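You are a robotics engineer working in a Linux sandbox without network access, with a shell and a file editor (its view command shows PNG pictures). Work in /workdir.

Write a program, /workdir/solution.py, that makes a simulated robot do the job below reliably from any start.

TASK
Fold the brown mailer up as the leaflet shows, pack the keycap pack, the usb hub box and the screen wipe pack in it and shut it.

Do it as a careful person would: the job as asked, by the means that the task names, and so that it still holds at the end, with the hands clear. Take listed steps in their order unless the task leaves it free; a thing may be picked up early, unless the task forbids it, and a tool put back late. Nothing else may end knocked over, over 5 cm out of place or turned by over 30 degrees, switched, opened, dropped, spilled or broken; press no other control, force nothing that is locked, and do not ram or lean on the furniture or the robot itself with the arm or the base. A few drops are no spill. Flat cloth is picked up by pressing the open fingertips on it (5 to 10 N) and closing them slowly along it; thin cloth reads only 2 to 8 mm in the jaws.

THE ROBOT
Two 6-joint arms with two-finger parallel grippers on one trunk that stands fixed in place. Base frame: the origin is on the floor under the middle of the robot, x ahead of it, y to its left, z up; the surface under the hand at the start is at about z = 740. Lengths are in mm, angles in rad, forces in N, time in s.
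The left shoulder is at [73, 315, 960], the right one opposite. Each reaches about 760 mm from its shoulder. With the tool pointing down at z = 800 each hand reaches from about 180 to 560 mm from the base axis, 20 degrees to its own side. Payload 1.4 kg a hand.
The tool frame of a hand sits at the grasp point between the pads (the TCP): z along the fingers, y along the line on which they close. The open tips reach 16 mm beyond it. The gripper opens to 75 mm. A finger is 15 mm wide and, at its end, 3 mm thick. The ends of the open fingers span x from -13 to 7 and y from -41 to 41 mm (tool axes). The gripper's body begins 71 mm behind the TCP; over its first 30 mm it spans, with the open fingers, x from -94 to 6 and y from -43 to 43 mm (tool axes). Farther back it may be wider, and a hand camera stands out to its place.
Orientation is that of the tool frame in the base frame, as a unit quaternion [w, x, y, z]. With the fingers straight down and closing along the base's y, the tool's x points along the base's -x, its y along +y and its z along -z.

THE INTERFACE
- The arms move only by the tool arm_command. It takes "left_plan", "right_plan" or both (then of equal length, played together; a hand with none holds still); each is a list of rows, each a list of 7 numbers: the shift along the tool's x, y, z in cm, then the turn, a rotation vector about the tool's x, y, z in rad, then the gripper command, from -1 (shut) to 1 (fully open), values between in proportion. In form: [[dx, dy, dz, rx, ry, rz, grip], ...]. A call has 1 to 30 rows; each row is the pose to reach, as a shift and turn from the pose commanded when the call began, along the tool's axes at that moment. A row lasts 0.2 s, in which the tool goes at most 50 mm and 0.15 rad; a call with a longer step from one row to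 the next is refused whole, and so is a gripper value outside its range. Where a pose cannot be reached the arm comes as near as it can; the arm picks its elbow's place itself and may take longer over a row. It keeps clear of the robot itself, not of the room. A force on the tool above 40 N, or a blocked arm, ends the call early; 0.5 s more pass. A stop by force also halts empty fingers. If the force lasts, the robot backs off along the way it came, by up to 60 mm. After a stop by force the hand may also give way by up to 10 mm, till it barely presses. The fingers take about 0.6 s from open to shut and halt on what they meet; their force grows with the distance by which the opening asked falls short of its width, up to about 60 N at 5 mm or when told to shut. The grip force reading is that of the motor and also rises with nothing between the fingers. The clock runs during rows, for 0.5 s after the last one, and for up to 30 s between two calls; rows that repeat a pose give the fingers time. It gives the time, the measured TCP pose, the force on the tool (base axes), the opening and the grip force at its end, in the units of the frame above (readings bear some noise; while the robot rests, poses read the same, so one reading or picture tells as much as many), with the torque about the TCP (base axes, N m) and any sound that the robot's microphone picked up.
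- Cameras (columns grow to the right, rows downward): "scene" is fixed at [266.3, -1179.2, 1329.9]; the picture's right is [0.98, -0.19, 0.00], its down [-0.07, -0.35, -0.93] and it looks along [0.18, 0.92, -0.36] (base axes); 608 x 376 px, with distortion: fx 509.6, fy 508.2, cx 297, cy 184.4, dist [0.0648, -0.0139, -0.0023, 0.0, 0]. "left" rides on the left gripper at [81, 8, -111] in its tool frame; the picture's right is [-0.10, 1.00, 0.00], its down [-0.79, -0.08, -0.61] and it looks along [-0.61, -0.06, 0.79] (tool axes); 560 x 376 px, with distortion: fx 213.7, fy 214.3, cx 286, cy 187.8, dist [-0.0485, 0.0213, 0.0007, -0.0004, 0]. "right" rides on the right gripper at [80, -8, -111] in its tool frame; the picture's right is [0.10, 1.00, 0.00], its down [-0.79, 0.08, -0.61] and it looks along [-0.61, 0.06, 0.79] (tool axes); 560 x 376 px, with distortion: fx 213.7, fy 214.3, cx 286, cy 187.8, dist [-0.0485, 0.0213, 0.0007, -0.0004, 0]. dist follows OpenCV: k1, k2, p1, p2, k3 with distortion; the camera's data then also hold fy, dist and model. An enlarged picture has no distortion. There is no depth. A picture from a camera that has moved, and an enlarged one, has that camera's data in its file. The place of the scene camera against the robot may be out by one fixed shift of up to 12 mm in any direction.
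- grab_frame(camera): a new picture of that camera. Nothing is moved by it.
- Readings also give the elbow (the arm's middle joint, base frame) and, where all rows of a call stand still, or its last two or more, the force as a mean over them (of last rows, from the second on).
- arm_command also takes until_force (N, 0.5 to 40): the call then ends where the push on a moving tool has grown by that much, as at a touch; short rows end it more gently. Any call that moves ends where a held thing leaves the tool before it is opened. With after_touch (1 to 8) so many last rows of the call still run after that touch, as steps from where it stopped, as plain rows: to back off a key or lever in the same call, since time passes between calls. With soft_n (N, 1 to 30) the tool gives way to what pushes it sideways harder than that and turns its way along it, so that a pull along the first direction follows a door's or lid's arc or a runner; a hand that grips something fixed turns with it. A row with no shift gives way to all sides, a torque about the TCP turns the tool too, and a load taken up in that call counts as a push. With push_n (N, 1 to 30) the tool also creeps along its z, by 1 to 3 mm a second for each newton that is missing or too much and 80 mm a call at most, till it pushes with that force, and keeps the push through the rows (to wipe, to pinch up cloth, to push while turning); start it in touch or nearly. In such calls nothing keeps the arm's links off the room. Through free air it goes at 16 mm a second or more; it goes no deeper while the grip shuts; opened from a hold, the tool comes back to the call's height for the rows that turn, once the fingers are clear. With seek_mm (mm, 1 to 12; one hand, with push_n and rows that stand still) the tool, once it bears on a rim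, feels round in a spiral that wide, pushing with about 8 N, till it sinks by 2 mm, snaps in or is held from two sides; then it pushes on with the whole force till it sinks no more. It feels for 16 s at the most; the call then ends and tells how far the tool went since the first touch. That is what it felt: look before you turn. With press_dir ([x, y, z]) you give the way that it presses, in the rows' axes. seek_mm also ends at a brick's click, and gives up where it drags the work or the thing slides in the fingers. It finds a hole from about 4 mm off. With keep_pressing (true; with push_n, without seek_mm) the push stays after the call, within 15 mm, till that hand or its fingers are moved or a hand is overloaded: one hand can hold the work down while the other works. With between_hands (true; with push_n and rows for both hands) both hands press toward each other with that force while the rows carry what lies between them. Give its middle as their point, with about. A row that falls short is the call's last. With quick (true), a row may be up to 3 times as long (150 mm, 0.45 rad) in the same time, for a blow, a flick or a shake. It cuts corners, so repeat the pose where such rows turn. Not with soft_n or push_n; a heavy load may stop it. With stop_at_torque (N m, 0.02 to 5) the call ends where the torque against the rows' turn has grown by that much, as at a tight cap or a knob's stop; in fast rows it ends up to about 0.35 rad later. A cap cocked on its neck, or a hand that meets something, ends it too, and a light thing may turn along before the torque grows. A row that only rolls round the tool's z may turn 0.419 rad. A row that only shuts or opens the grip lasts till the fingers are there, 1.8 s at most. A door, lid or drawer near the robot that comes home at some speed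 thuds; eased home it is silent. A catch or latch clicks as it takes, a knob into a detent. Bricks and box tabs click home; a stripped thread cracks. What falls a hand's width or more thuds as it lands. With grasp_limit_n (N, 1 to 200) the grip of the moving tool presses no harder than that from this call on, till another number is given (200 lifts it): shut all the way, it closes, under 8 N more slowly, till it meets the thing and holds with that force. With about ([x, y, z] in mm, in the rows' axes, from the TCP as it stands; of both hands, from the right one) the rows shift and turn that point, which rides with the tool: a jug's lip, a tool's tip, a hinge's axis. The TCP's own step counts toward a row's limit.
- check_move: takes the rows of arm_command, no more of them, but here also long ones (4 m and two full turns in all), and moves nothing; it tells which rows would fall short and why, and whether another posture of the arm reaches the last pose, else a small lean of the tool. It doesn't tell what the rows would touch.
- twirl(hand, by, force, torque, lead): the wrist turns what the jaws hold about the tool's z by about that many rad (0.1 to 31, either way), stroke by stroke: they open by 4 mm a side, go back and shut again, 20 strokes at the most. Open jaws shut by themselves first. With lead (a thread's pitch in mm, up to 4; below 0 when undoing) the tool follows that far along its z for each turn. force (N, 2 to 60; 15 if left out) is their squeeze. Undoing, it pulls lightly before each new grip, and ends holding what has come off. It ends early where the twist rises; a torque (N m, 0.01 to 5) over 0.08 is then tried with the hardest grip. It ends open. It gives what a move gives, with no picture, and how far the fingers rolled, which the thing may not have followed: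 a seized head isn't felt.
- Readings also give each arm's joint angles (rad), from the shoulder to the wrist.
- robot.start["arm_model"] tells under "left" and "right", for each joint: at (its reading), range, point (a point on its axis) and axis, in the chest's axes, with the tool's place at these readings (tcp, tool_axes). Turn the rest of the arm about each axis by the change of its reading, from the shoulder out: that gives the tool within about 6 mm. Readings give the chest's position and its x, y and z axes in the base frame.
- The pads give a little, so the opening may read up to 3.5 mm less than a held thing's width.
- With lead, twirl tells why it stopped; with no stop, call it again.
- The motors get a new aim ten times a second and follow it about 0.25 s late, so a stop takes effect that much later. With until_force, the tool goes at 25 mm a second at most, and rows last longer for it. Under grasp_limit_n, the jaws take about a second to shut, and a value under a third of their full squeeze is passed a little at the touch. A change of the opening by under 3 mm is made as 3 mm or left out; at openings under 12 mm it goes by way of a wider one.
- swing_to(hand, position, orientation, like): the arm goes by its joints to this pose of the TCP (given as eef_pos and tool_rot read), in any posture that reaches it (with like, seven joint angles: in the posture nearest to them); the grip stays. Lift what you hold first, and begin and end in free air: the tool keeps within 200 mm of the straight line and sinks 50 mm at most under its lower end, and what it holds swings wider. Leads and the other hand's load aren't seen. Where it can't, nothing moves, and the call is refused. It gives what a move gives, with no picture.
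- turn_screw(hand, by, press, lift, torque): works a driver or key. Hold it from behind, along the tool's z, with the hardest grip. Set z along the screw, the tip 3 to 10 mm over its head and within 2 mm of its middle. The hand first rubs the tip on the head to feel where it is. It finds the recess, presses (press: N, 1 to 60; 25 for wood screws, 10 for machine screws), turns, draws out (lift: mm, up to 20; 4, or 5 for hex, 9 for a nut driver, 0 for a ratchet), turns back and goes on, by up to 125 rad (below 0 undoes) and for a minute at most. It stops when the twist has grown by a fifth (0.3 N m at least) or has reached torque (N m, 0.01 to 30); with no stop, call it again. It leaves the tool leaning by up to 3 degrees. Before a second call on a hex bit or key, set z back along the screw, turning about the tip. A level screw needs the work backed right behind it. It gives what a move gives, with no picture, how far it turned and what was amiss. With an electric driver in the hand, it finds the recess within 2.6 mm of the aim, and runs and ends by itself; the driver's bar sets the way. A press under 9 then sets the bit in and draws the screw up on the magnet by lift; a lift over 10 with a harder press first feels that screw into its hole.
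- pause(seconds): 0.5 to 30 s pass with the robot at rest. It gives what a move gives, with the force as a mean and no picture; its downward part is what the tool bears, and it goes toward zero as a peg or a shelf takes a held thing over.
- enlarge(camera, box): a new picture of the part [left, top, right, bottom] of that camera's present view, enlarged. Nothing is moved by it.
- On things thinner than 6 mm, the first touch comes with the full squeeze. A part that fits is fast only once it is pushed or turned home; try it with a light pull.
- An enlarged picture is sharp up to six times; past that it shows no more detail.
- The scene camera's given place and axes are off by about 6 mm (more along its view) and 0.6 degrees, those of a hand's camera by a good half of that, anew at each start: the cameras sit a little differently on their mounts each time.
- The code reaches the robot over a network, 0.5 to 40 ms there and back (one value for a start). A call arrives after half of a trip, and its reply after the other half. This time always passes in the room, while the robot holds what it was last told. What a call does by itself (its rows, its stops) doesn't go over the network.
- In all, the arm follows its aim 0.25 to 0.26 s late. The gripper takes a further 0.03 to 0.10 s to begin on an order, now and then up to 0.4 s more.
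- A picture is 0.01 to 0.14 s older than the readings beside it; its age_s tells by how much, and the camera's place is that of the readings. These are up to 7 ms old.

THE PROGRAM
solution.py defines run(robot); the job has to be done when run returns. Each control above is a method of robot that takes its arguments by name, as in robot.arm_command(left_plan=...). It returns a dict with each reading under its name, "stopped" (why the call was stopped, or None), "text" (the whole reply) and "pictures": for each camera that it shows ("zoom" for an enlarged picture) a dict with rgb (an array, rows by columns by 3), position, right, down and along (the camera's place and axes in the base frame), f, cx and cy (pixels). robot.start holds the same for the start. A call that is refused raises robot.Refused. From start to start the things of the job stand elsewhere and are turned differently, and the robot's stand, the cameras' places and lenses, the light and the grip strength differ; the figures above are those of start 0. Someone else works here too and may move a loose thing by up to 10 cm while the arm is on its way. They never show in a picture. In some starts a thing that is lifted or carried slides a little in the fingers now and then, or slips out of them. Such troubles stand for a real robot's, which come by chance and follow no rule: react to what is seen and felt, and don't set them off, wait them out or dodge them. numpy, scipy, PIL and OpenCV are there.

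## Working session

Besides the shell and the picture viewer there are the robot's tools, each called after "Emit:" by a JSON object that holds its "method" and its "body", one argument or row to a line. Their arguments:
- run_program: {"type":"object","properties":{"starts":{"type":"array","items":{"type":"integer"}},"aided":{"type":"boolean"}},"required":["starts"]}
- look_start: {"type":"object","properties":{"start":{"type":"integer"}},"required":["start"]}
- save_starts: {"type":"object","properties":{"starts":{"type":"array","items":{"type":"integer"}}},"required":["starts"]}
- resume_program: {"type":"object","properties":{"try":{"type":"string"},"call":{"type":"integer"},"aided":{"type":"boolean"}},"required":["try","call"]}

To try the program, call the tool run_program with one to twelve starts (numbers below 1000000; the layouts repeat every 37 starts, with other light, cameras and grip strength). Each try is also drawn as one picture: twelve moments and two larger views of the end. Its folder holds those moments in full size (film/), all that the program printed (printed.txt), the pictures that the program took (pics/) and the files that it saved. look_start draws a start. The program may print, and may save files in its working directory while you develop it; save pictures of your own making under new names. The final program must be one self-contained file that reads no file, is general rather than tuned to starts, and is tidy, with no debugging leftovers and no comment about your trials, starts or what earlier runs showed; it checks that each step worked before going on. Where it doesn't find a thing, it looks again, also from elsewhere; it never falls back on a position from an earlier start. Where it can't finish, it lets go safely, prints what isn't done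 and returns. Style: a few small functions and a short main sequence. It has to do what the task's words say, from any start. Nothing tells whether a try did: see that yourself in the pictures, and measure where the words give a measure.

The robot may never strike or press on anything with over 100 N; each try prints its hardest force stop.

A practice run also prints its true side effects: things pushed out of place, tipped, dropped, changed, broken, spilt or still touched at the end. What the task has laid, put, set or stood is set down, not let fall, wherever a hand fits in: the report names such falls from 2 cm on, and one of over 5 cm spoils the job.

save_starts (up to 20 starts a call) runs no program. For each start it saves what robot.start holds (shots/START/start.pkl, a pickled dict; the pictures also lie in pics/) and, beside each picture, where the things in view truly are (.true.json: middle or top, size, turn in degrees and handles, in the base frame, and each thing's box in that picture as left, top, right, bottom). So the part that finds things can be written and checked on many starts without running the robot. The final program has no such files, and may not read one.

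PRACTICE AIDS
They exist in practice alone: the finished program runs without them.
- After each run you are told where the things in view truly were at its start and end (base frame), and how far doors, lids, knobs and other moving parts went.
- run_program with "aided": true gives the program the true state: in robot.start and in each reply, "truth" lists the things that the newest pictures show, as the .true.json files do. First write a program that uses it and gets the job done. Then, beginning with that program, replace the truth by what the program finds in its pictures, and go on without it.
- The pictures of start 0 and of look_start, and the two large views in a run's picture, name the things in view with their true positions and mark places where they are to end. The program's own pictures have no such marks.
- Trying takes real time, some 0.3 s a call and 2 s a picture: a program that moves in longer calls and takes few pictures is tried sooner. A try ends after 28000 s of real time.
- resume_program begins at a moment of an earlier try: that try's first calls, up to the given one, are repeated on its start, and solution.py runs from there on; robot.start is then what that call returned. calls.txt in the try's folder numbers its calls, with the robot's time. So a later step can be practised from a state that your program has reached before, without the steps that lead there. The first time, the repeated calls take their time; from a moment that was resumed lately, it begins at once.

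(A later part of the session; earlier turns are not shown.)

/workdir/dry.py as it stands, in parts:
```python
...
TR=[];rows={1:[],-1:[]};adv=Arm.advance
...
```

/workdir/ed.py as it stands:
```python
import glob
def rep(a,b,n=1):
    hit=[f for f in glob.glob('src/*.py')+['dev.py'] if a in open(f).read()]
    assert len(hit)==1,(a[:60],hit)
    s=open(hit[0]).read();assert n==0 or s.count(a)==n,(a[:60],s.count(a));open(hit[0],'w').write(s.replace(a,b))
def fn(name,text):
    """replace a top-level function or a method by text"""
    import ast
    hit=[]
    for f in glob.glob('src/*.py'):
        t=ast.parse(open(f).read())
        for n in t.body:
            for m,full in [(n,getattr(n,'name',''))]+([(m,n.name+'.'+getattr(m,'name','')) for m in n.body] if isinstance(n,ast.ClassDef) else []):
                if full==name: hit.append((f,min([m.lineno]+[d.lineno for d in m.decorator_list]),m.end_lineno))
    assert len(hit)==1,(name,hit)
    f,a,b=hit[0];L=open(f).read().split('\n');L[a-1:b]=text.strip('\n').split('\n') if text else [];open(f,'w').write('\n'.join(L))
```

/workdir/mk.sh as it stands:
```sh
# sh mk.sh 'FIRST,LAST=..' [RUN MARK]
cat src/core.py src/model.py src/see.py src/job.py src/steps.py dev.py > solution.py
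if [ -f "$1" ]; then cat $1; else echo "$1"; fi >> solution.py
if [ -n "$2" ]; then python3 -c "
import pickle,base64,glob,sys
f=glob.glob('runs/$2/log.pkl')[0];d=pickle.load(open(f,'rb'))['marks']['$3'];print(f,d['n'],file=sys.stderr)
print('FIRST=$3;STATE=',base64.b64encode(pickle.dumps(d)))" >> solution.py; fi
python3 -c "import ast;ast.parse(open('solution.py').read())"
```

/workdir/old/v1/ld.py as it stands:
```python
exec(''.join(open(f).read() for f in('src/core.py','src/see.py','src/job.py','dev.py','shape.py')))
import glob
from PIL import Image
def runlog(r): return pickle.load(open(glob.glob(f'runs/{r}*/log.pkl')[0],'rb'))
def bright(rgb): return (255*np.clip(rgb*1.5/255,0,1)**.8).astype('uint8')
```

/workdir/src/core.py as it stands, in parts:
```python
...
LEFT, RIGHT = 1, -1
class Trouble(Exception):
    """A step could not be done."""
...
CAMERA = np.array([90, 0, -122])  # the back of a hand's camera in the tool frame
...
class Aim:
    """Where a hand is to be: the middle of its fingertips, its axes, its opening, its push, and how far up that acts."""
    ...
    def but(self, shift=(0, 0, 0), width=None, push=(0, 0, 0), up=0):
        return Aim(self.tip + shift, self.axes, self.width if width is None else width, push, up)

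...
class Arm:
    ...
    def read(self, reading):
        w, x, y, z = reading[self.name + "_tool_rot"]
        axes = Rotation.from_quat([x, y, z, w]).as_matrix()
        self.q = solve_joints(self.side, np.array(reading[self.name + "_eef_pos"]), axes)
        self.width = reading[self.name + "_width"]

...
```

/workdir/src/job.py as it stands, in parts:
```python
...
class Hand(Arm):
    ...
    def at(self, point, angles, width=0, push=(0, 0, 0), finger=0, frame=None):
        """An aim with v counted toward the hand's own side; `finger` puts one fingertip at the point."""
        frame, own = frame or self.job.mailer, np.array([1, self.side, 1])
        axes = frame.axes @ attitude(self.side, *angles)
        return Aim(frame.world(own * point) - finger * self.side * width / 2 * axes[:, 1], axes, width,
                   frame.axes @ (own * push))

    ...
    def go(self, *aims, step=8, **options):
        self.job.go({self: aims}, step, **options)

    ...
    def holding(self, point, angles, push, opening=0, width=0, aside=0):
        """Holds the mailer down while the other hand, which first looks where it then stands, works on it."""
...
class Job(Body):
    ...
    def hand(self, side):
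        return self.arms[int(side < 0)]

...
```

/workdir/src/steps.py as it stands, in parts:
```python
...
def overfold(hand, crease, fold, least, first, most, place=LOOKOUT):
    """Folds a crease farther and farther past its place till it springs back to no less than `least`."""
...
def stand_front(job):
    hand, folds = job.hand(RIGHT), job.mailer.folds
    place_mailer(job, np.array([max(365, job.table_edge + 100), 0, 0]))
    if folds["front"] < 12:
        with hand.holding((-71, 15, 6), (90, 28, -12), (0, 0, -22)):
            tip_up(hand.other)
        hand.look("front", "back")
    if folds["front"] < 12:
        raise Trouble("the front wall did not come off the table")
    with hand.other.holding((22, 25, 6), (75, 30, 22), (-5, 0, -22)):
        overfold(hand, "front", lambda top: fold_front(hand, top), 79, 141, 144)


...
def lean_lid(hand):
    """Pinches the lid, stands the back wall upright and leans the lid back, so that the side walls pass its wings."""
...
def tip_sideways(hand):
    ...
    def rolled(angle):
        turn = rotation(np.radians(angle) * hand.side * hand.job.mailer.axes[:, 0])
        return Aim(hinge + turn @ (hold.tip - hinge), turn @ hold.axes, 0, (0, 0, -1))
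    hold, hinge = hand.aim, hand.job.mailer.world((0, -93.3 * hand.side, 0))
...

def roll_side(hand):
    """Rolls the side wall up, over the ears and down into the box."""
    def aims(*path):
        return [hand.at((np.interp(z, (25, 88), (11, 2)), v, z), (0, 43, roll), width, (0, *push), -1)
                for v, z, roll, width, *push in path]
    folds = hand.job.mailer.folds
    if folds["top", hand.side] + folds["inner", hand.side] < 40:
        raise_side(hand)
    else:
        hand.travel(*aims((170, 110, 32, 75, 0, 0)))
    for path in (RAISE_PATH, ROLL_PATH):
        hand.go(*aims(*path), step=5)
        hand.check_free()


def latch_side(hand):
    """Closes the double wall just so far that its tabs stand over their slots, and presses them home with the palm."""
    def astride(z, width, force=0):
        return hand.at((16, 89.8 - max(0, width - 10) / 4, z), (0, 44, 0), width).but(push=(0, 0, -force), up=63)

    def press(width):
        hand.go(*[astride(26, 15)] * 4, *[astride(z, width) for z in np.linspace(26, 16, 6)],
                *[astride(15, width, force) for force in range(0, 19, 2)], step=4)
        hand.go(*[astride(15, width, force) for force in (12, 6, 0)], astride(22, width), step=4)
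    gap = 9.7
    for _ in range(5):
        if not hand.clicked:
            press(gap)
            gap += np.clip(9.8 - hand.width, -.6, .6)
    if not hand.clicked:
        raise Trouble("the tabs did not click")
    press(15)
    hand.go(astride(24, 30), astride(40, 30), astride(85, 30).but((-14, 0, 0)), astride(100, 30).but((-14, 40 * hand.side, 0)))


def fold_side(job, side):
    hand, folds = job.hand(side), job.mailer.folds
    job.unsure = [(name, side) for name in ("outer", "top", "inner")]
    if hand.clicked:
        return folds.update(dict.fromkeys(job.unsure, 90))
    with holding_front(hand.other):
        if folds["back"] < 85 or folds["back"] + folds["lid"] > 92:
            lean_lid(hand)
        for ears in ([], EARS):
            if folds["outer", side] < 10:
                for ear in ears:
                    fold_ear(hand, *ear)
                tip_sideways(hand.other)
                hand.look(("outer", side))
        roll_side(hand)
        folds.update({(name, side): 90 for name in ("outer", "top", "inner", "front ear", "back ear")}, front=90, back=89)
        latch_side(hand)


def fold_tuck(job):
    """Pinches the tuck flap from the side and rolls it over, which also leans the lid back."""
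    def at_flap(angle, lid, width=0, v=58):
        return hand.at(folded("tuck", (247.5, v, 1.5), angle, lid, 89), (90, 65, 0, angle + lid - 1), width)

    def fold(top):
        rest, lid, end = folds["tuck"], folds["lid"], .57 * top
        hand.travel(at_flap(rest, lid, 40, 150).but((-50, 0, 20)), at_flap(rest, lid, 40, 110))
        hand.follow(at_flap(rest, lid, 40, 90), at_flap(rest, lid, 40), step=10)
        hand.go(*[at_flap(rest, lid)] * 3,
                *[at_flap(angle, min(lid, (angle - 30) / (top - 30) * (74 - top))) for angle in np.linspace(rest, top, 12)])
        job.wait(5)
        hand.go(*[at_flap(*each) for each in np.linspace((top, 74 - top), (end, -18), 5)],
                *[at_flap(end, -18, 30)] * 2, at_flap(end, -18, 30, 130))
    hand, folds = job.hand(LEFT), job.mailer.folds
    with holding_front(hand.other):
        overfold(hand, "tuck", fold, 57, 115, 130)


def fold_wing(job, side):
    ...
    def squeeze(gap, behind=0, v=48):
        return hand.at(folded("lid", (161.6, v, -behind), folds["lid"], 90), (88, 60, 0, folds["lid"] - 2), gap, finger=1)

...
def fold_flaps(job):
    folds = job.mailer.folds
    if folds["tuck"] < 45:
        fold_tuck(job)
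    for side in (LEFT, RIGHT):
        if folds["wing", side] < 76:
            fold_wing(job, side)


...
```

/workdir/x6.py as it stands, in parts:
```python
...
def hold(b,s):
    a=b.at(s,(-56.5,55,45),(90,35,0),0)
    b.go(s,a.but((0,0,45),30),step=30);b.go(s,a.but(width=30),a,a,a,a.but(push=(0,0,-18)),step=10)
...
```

```bash
cd /workdir && cat dry.py | head -70
```

```text
# python3 dry.py 'starts' FIRST LAST : kinematic dry run with collision margins
import sys,inspect as insp
exec(open('ld.py').read())
import json,os
def truth(s):
    T={}
    for c in['scene','left','right']:
        for t in json.load(open(f'shots/{s}/pics/000_{c}.true.json'))['things']: T[t['name']]=t
    return T
TR=[];rows={1:[],-1:[]};adv=Arm.advance
def advance(s,aim):
    r=adv(s,aim);rows[s.side].append((s.wanted,aim));p,R=chain(s.side,r[0])[:2];TR.append(p[0]+R[0]@CAMERA-20*abs(R[0,1])-168 if (p+R@CAMERA)[2]<915 else 99);return r
Arm.advance=advance
eas=Arm.eased;EASE=[]
def eased(s,aim):
    r=eas(s,aim);EASE.append(np.degrees(np.linalg.norm(rotvec(r.axes@aim.axes.T))));return r
Arm.eased=eased
def panel_gap(Z,m):
    R,t=m.frames();best=(99,'','')
    for k,X in Z.items():
        if k=='finger' and not FAST: X=X[np.tile(_F[:,2]<-12,2)]
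        for i,(n,pn) in enumerate(PANELS.items()):
            L=(X[:,:3]-t[i])@R[i];O=np.float32(pn[3]);near=(abs(L[:,2])<X[:,3]+8)&(L[:,:2]>O.min(0)-45).all(1)&(L[:,:2]<O.max(0)+45).all(1)
            for l,r in zip(L[near],X[near,3]):
                g=np.hypot(max(0,-cv2.pointPolygonTest(O,(l[0],l[1]),True)),l[2])-r-1.5
                if g<best[0]: best=(round(g),k,n)
    return best
class Fake:
    Refused=KeyError
    def reading(s):
        r=dict(text='click'*any(f.f_code.co_name=='press' for f,_ in traceback.walk_stack(sys._getframe())),stopped=None)
        for a in b.arms:
            p,R=chain(a.side,a.wanted)[:2];q=Rotation.from_matrix(R).as_quat();w=a.aim.width
            if w==0 and any(f.f_code.co_name=='holding' for f,_ in traceback.walk_stack(sys._getframe())): w=2
            if w==0 and (a.load or any(f.f_code.co_name=='take' for f,_ in traceback.walk_stack(sys._getframe()))): w=CUR.size[1]
            r.update({a.name+'_eef_pos':p,a.name+'_tool_rot':[q[3],*q[:3]],a.name+'_width':w})
        return r
    def arm_command(s,**k):
        global FAST
        n=max(map(len,rows.values()));W={};fs=[];f=sys._getframe(1)
        while f: fs.append((f.f_code.co_name,f.f_lineno));f=f.f_back
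        FAST='travel' in dict(fs)
        def bad(k,v,*x):
            if k not in W or v<W[k][0]: W[k]=(round(float(v),2),*x)
        for i in sorted(set(range(0,n,max(1,n//8)))|{n-1}) if ON else []:
            Z={}
            for a in b.arms:
                sd=a.side;q,aim=rows[sd][i] if rows[sd] else (a.wanted,a.aim);Z[sd]=spheres(sd,solve_joints(sd,aim.tip-TIP*aim.axes[:,2],aim.axes),aim.width)
                if not rows[sd]: continue
                if joint_room(q)<.07: bad('room%d'%sd,joint_room(q),q.round(2).tolist(),i)
                for nm,X in Z[sd].items():
                    z=(X[:,2]-X[:,3]).min()-740
                    if nm!='finger' and z<20: bad('table',z,sd,nm)
                    g=(np.hypot(np.clip(X[:,0]-130,0,None),np.clip(abs(X[:,2]-870)-22,0,None))-X[:,3]).min()
                    if nm!='upper' and g<15: bad('platform',g,sd,nm)
                if len(sys.argv)>4: continue
                g=panel_gap(Z[sd],b.mailer)
                if g[0]<4 and (FAST or g[1]!='finger'): bad('panel',*g,sd,i)
            g=gap(Z[1],Z[-1])
            if g[0]<20: bad('arms',*g,i)
        if ON and TR and min(TR)<6: bad('trunk',min(TR))
        if ON and EASE and max(EASE)>1: bad('ease',-max(EASE),I(EASE))
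        TR.clear();EASE.clear()
        ln=[f'{a}:{l}' for a,l in fs if a not in('go','play','travel','follow','<module>','<lambda>')][:3]
        if W and str(ln) not in SEEN: SEEN.add(str(ln));print(' ',*ln,n,W)
        rows[1].clear();rows[-1].clear();return s.reading()
    def pause(s,**k): return s.reading()
    def grab_frame(s,**k): return s.start
Hand.view=Hand.calibrate=lambda h:None
def look(job,*c,hands=(),place=LOOKOUT):
```

```bash
cd /workdir && cat > e.py <<'E'
from ed import *
s=open('dry.py').read()
s=s.replace("TR.append(p[0]+R[0]@CAMERA-20*abs(R[0,1])-168 if (p+R@CAMERA)[2]<915 else 99)","TR.append(min([p[0]+R[0]@CAMERA-20*abs(R[0,1])-168 if (p+R@CAMERA)[2]<915 else 99]+[(p+R@c)[0]-168 for c in product((6,-94),(-45,45),(-71,-120)) if (p+R@c)[2]<915]))").replace("min(TR)<6","min(TR)<25")
open('dry.py','w').write(s)
rep("hand.holding((-71, 15, 6), (90, 28, -12), (0, 0, -22))","hand.holding((-71, 15, 6), (90, 22, -7), (0, 0, -22))")
rep('''        return Aim(hinge + turn @ (hold.tip - hinge), turn @ hold.axes, 0, (0, 0, -1))''','''        return Aim(hinge + turn @ (hold.tip - hinge) + (0, hand.side * angle, 0), turn @ hold.axes, 0, (0, 0, -1))''')
rep('''        if folds["back"] < 85 or folds["back"] + folds["lid"] > 92:
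            lean_lid(hand)
''','')
rep('''        roll_side(hand)
        folds.update''','''        if folds["back"] < 83 or folds["back"] + folds["lid"] > 92:
            lean_lid(hand)
        roll_side(hand)
        folds.update''')
rep('''(161.6, v, -behind), folds["lid"], 90), (88, 60, 0''','''(159, v, -behind), folds["lid"], 90), (88, 67, 0''')
rep('''rest, lid, end = folds["tuck"], folds["lid"], .57 * top''','''rest, lid, end = folds["tuck"], folds["lid"], max(60, .57 * top)''')
rep('''overfold(hand, "tuck", fold, 57, 115, 130)''','''overfold(hand, "tuck", fold, *((57, 115, 130) if folds["wing", LEFT] < 30 else (46, 78, 80)))''')
rep('''    if folds["tuck"] < 45:''','''    if folds["tuck"] < 42:''')
fn('latch_side','''def latch_side(hand):
    """Presses on the double wall with the palm while the fingers close it, so that its tabs drop into their slots."""
    def astride(z, width, force=0):
        return hand.at((16, 89.8 - max(0, width - 10) / 4, z), (0, 44, 0), width).but(push=(0, 0, -force), up=63)

    def press(width):
        hand.go(*[astride(22, 15)] * 3, *[astride(15, 15, force) for force in range(0, 17, 2)], step=4)
        hand.go(*[astride(15, width, force) for force in (16, 16, 16, 16, 16, 11, 5, 0, 0)])
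    for _ in range(4):
        if not hand.clicked:
            press(8)
    if not hand.clicked:
        raise Trouble("the tabs did not click")
    press(15)
    hand.go(astride(24, 30), astride(40, 30), astride(85, 30).but((-14, 0, 0)), astride(100, 30).but((-14, 40 * hand.side, 0)))
''')
E
python3 e.py && python3 dry.py '[1]' 4 15 q 2>&1 | tail -22;SITE=408,0,0 python3 dry.py '[1]' 9 11 q 2>&1 | tail; sh mk.sh "LAST=11" 084_start39 9
```

```text
start 1
  fold_front:142 overfold:23 stand_front:160 9 {'trunk': (16.04,)}
  fold_front:143 overfold:23 stand_front:160 11 {'trunk': (16.9,)}
  inspect:218 <genexpr>:245 take:245 5 {'trunk': (18.44,)}
  take:247 put_in:363 2 {'trunk': (16.61,)}
  take:248 put_in:363 7 {'trunk': (16.82,)}
  put_in:367 27 {'trunk': (24.8,)}
  lower_lid:386 shut:401 10 {'ease': (-1.22, '[0 0 0 0 1]')}
start 1
  tip_sideways:219 fold_side:286 21 {'room-1': (0.06, [0.89, 0.89, -0.63, 1.47, -0.13, -0.67], 20)}
  tip_sideways:221 fold_side:286 19 {'room-1': (0.06, [0.89, 0.89, -0.63, 1.47, -0.13, -0.67], 0)}runs/084_start39/log.pkl 309
```

```bash
cd /workdir && wc -l src/*.py && cat mk.sh s.sh l.sh && cat src/core.py
```

```text
  304 src/core.py
  297 src/job.py
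   99 src/model.py
  206 src/see.py
  460 src/steps.py
 1366 total
# sh mk.sh 'FIRST,LAST=..' [RUN MARK]
cat src/core.py src/model.py src/see.py src/job.py src/steps.py dev.py > solution.py
if [ -f "$1" ]; then cat $1; else echo "$1"; fi >> solution.py
if [ -n "$2" ]; then python3 -c "
import pickle,base64,glob,sys
f=glob.glob('runs/$2/log.pkl')[0];d=pickle.load(open(f,'rb'))['marks']['$3'];print(f,d['n'],file=sys.stderr)
print('FIRST=$3;STATE=',base64.b64encode(pickle.dumps(d)))" >> solution.py; fi
python3 -c "import ast;ast.parse(open('solution.py').read())"
# sh s.sh RUN : step summary
for d in runs/$1_*; do echo "# $d: $(grep -E '^== [0-9]' $d/out.txt | tail -1 | cut -c4-)"; awk '/^== [0-9]/{s=$2} /^(== [A-Z]|!)/&&!/held thing left|heard: click/{print "  " s, $0}' $d/out.txt | sed "s/Trouble//; s/'run:[0-9]*', 'attempt:[0-9]*', //; s/approached as far as the arm can//; s/== //; s/'//g" | cut -c1-170 | uniq -c | cut -c6-; done
# sh l.sh RUN [FROMSTEP] [TOSTEP]: compact log
for f in runs/$1*/out.txt; do awk -v a=${2:-0} -v b=${3:-99} '/^== [0-9]/{s=$2} s>=a&&s<=b' $f | grep -v "^   holding" | sed 's/^ *//; s/ #[0-9]*//' | cut -c1-150; done
"""Folds a roll-end mailer, packs three things in it and shuts it."""
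import copy
import re
from contextlib import contextmanager, suppress
from itertools import product

import cv2
import numpy as np
from scipy.ndimage import map_coordinates
from scipy.optimize import least_squares
from scipy.spatial.transform import Rotation

TABLE = 740.0
CARD = 3.0
LEFT, RIGHT = 1, -1


class Trouble(Exception):
    """A step could not be done."""


# ---------------------------------------------------------------- geometry

def sin(degrees):
    return np.sin(np.radians(degrees))


def cos(degrees):
    return np.cos(np.radians(degrees))


def rotation(vector):
    return cv2.Rodrigues(np.array(vector, float))[0]


def rotvec(matrix):
    return Rotation.from_matrix(matrix).as_rotvec()


def about_z(degrees):
    return rotation([0, 0, np.radians(degrees)])


def unit(v):
    return v / np.linalg.norm(v, axis=-1, keepdims=True)


# -------------------------------------------------------------------- arms

LINKS = np.array([[20, 0, 0], [0, 0, 264], [245, 0, 60], [74, 0, 0], [0, 0, 0], [166.3, 0, -44]])
JOINT_AXES = (2, 1, 1, 1, 2, 0)
LOWER = np.array([-2.58, -1.535, -1.535, -1.535, -1.535, -2.059])
UPPER = np.array([2.58, 2.059, 1.483, 1.535, 1.535, 2.059])
FLANGE = np.array([[0, 0, 1.0], [0, 1, 0], [-1, 0, 0]])
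STIFFNESS = np.array([80, 80, 80, 10, 10, 10.0])  # N m / rad
FRICTION = np.array([7.7, 11.5, 18, 21, 18, 15]) / 1000  # rad by which a joint trails its command
LOAD_FRICTION = np.array([0, 2, 0, 7, 0, 0]) / 1000  # and for each N m that it bears
SAG = np.array([0, 4, 1, 1, 0, 0]) / 1000
TIP = 16.0
CAMERA = np.array([90, 0, -122])  # the back of a hand's camera in the tool frame
TRUNK = 180.0  # how far ahead that must stay to clear the robot's own platform
# Mean and spread (mm, mrad) of the terms by which a hand differs from its readings, as in error_terms.
ERROR_PRIOR = np.array([
    (-2, 8), (0, 8), (-7, 4), (0, 35), (12, 30), (0, 35),  # joint zeros
    (-3, .2), (-1.6, .5), (-.5, .2), (-2.7, 1.4), (-2.2, 1.7), (-2.8, 2.7),  # backlash
    (-1.3, 1), (0, 1.3), (6.7, 1), (3.2, 1), (0, 1), (-.6, 1),  # joint scales
    (1.5, .3), (0, .3), (6.4, 1.5), (6.7, 1.8), (1.7, .1), (1.7, .1),  # bending and play under weight
    (0, 12), (-1, 10), (-2.7, 2), (0, 3), (-15.5, 7),  # seat of the shoulder
    (-1.8, .3), (0, .3), (-1.4, .5), (0, 2.5), (-2, 1),  # seat of the hand
    (-2.5, .1), (-2.7, .1), (-.8, .1)])  # link lengths


def chain(side, q):
    """The tool's place and axes, and each joint's place and axis."""
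    p, R, points, axes = np.array([60, 300.0 * side, 960]), np.eye(3), [], []
    for angle, axis, link in zip(q, JOINT_AXES, LINKS):
        points.append(p)
        axes.append(R[:, axis])
        R = R @ rotation(np.eye(3)[axis] * angle)
        p = p + R @ link
    return p, R @ FLANGE, np.array(points), np.array(axes)


def solve_joints(side, p, R):
    """Joint angles for a tool pose; the arm is left stretched where it cannot reach."""
    wrist = p - 166.3 * R[:, 2] - 44 * R[:, 0] - [60, 300 * side, 960]
    pan = np.arctan2(wrist[1], wrist[0])
    M = rotation([0, 0, -pan]) @ R @ FLANGE.T
    pitch = np.pi / 2 - np.arctan2(M[0, 0], -M[2, 0])
    r, z = np.hypot(*wrist[:2]) - 20 - 74 * np.cos(pitch), wrist[2] + 74 * np.sin(pitch)
    upper, fore = np.linalg.norm(LINKS[1:3], axis=1)
    span = np.clip(np.hypot(r, z), 20, upper + fore - .1)
    shoulder = np.arctan2(r, z) - np.arccos((upper ** 2 + span ** 2 - fore ** 2) / (2 * upper * span))
    elbow = np.arctan2(245, -60) - np.arccos((upper ** 2 + fore ** 2 - span ** 2) / (2 * upper * fore))
    return np.array([pan, shoulder, elbow, pitch - shoulder - elbow,
                     np.arcsin(np.clip(M[1, 0], -1, 1)), np.arctan2(-M[1, 2], M[1, 1])])


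def joint_room(q):
    """How far the posture is from a joint's limit or a stretched elbow."""
    return min((q - LOWER).min(), (UPPER - q).min(), q[2] + 1.1)


def statics(side, q):
    """The tool's Jacobian, and the torque of the arm's own weight at each joint."""
    p, R, P, axes = chain(side, q)
    centres = [*(P[1:4] + P[2:5]) / 2, P[4] + 20 * R[:, 2], P[4] + 75 * R[:, 2]]
    weight = np.zeros(6)
    for n, (centre, mass) in enumerate(zip(centres, (1.47, .98, .47, .4, .55)), 2):
        arm = centre - P[:n]
        weight[:n] += mass * 9.81e-3 * (arm[:, 0] * axes[:n, 1] - arm[:, 1] * axes[:n, 0])
    return np.vstack([np.cross(axes, p - P).T, axes.T]), weight


def error_terms(side, q, drive):
    """Shift and turn of the true hand for one unit of each term of ERROR_PRIOR."""
    p, R, P, _ = chain(side, q)
    J, weight = statics(side, q)
    J, one, none = J / 1000, np.eye(3), np.zeros((3, 3))
    return np.hstack([
        J, J * drive, J * q, (J * weight)[:, 1:5], (J * np.tanh(weight / .05))[:, 3:5],
        np.vstack([one, none]), np.vstack([np.cross(one, p - P[0]).T, one])[:, :2] / 1000,
        np.vstack([R, none]), np.vstack([none, R])[:, :2] / 1000,
        np.vstack([unit(P[2:5] - P[1:4]).T, none])])


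def attitude(side, yaw, pitch, roll, tilt=0):
    """Tool axes: camera turned outward by yaw; wrist leant to the camera by pitch, sideways by roll, to the robot by tilt."""
    lean = rotation(np.radians([-side * roll, 0, 0])) @ rotation(np.radians([0, -pitch, 0]))
    return rotation(np.radians([0, -tilt, 0])) @ about_z(-side * yaw) @ lean @ np.diag([-1.0, 1, -1])


class Aim:
    """Where a hand is to be: the middle of its fingertips, its axes, its opening, its push, and how far up that acts."""

    def __init__(self, tip, axes, width=0.0, push=(0, 0, 0), up=0):
        self.tip, self.axes, self.width, self.push, self.up = np.array(tip, float), axes, width, np.array(push, float), up

    def but(self, shift=(0, 0, 0), width=None, push=(0, 0, 0), up=0):
        return Aim(self.tip + shift, self.axes, self.width if width is None else width, push, up)

    def toward(self, other, share):
        turn = rotation(rotvec(other.axes @ self.axes.T) * share)
        return Aim(self.tip + (other.tip - self.tip) * share, turn @ self.axes,
                   self.width + (other.width - self.width) * share, self.push + (other.push - self.push) * share,
                   max(self.up, other.up))

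    def camera(self):
        return self.tip + self.axes @ (CAMERA - (0, 0, TIP))

    def rows_to(self, other, step):
        turn = np.linalg.norm(rotvec(other.axes @ self.axes.T))
        return int(np.ceil(max(1, np.linalg.norm(other.tip - self.tip) / step, turn / (.1 if step < 15 else .2))))


class Arm:
    """One arm: what it was told, where it truly is, and how to command it past its friction."""

    def __init__(self, side, reading):
        self.side, self.name = side, "left" if side == LEFT else "right"
        self.terms, self.load, self.clicked = ERROR_PRIOR[:, 0].copy(), None, False
        self.certainty = np.diag(ERROR_PRIOR[:, 1] ** -2.0)
        self.read(reading)
        self.restart(self.q, self.width)

    def read(self, reading):
        w, x, y, z = reading[self.name + "_tool_rot"]
        axes = Rotation.from_quat([x, y, z, w]).as_matrix()
        self.q = solve_joints(self.side, np.array(reading[self.name + "_eef_pos"]), axes)
        self.width = reading[self.name + "_width"]

    def restart(self, command, width):
        self.command, self.sent, self.wanted, self.drive = command, command, self.q, np.zeros(6)
        self.aim, self.trim = Aim(self.tip(), self.pose()[1], width), np.zeros(3)

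    def present_terms(self):
        drive = np.clip((self.command - self.q) / (FRICTION + [0, .018, 0, .004, 0, 0]), -1, 1)
        return error_terms(self.side, self.q, drive)

    def pose(self):
        p, R = chain(self.side, self.q)[:2]
        error = self.present_terms() @ self.terms
        return p + error[:3], rotation(error[3:]) @ R

    def tip(self):
        p, R = self.pose()
        return p + TIP * R[:, 2]

    def learn(self, miss, covariance, centre):
        """Improves the error terms from a shift and turn about `centre` by which the hand was seen to be off."""
        terms = self.present_terms()
        terms[:3] += np.cross(terms[3:].T, centre - self.pose()[0]).T
        weighted = terms.T @ np.linalg.inv(covariance + np.diag([.6] * 3 + [.0025] * 3) ** 2)
        self.certainty = self.certainty + weighted @ terms
        self.terms = self.terms + np.linalg.solve(self.certainty, weighted @ miss)

    def joints(self, aim, drive=0):
        p = aim.tip - TIP * aim.axes[:, 2]
        q = solve_joints(self.side, p, aim.axes)
        for _ in range(2):
            error = error_terms(self.side, q, drive) @ self.terms
            q = solve_joints(self.side, p - error[:3], rotation(-error[3:]) @ aim.axes)
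        return q

    def reaches(self, *aims):
        for q in map(self.joints, aims):
            p, R = chain(self.side, q)[:2]
            if joint_room(q) < .08 or p[0] + R[0] @ CAMERA - 20 * abs(R[0, 1]) < TRUNK:
                return False
        return True

    def eased(self, aim):
        """The aim, with the tool turned to point away from the shoulder as little as is needed to reach it."""
        bearing = np.arctan2(aim.tip[1] - 300 * self.side, aim.tip[0] - 60)
        easy = Aim(aim.tip, rotation([0, 0, bearing]) @ attitude(self.side, 0, 55, 0), aim.width, aim.push)
        for share in np.arange(0, .33, .02):
            if joint_room(self.joints(aim.toward(easy, share))) > .05:
                return aim.toward(easy, share)
        raise Trouble(f"the {self.name} arm does not reach")

    def advance(self, aim):
        """Takes the next aim of a path and gives the joint angles and the opening to command for it."""
        q = self.joints(aim.but(self.trim))
        self.drive = np.clip(self.drive + (q - self.wanted) / .003, -1, 1)
        J, weight = statics(self.side, q)
        lead = FRICTION + LOAD_FRICTION * abs(weight) - self.terms[6:12] / 1000
        load = np.r_[aim.push, np.cross(aim.push, aim.up * aim.axes[:, 2])]
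        command = q + self.drive * lead - SAG + J.T @ load / 1000 / STIFFNESS
        self.aim, self.wanted, self.command = aim, q, np.clip(command, LOWER + .01, UPPER - .01)
        return self.command, aim.width

    def rows(self, commands):
        """The rows for these joint angles and openings, from the pose that was sent last."""
        p0, R0 = chain(self.side, self.sent)[:2]
        rows = []
        for self.sent, width in commands:
            p, R = chain(self.side, self.sent)[:2]
            grip = min(width / 37.5 - 1, 1) if width > 6 else -1
            rows.append([float(v) for v in (*R0.T @ (p - p0) / 10, *rotvec(R0.T @ R), grip)])
        return rows


class Body:
    """Both arms."""

    def __init__(self, robot, arms):
        self.robot, self.arms = robot, arms

    def take(self, reply):
        for arm in self.arms:
            arm.read(reply)
        return reply

    def wait(self, seconds):
        self.take(self.robot.pause(seconds=seconds))

    def go(self, ways, step=8, **options):
        """Leads each arm through its aims in straight lines, at `step` mm a row."""
        paths = {arm: [arm.aim] for arm in ways}
        for aims in zip(*(map(arm.eased, way) for arm, way in ways.items())):
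            count = max(path[-1].rows_to(aim, step) for path, aim in zip(paths.values(), aims))
            for path, aim in zip(paths.values(), aims):
                path += [path[-1].toward(aim, k / count) for k in range(1, count + 1)]
        self.play({arm: [arm.advance(aim) for aim in path[1:]] for arm, path in paths.items()}, options)

    def travel(self, ways):
        """A quick move through free air that eases off at its end."""
        eased = {}
        for arm, (*before, last) in ways.items():
            arm.trim = np.zeros(3)
            eased[arm] = before + [[arm.aim, *before][-1].toward(last, share) for share in (.8, .92, .98, 1)]
        self.go(eased, 30)

    def follow(self, ways, step=6, most=12, repeats=0):
        """Like go, but after each aim makes up for what the hands fell short by, up to `most` mm."""
        for aims in zip(*ways.values()):
            for _ in range(1 + repeats):
                self.go({arm: [aim] for arm, aim in zip(ways, aims)}, step)
                misses = [arm.aim.tip - arm.tip() for arm in ways]
                for arm, miss in zip(ways, misses):
                    arm.trim = np.clip(arm.trim + .7 * miss, -most, most)
                if np.abs(misses).max() < 2:
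                    break

    def play(self, commands, options):
        """Sends the commands. A stop for card that slid off a finger is no reason not to go on."""
        stops, done, count = 0, 0, max(map(len, commands.values()))
        while done < count:
            plans = {arm.name + "_plan": arm.rows(commands.get(arm, [(arm.command, arm.aim.width)] * count)[done:done + 30])
                     for arm in self.arms if arm in commands or arm.sent is not arm.command}
            reply = self.take(self.robot.arm_command(quick=True, **plans, **options))
            options = {}
            for arm in commands:
                arm.clicked |= "click" in reply["text"]
            if not reply["stopped"] and "out of reach" not in reply["text"]:
                done += 30
                continue
            for arm in self.arms:
                if reply["stopped"] or arm.name + " hand out of reach" in reply["text"]:
                    arm.sent = arm.q
            slid = re.search(r"row (\d+).*left the tool", reply["stopped"] or "")
            if not slid or stops > 8 or any(arm.load for arm in commands):
                raise Trouble(reply["stopped"] or "a move fell short")
            stops, done = stops + 1, done + int(slid[1]) - 1
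```

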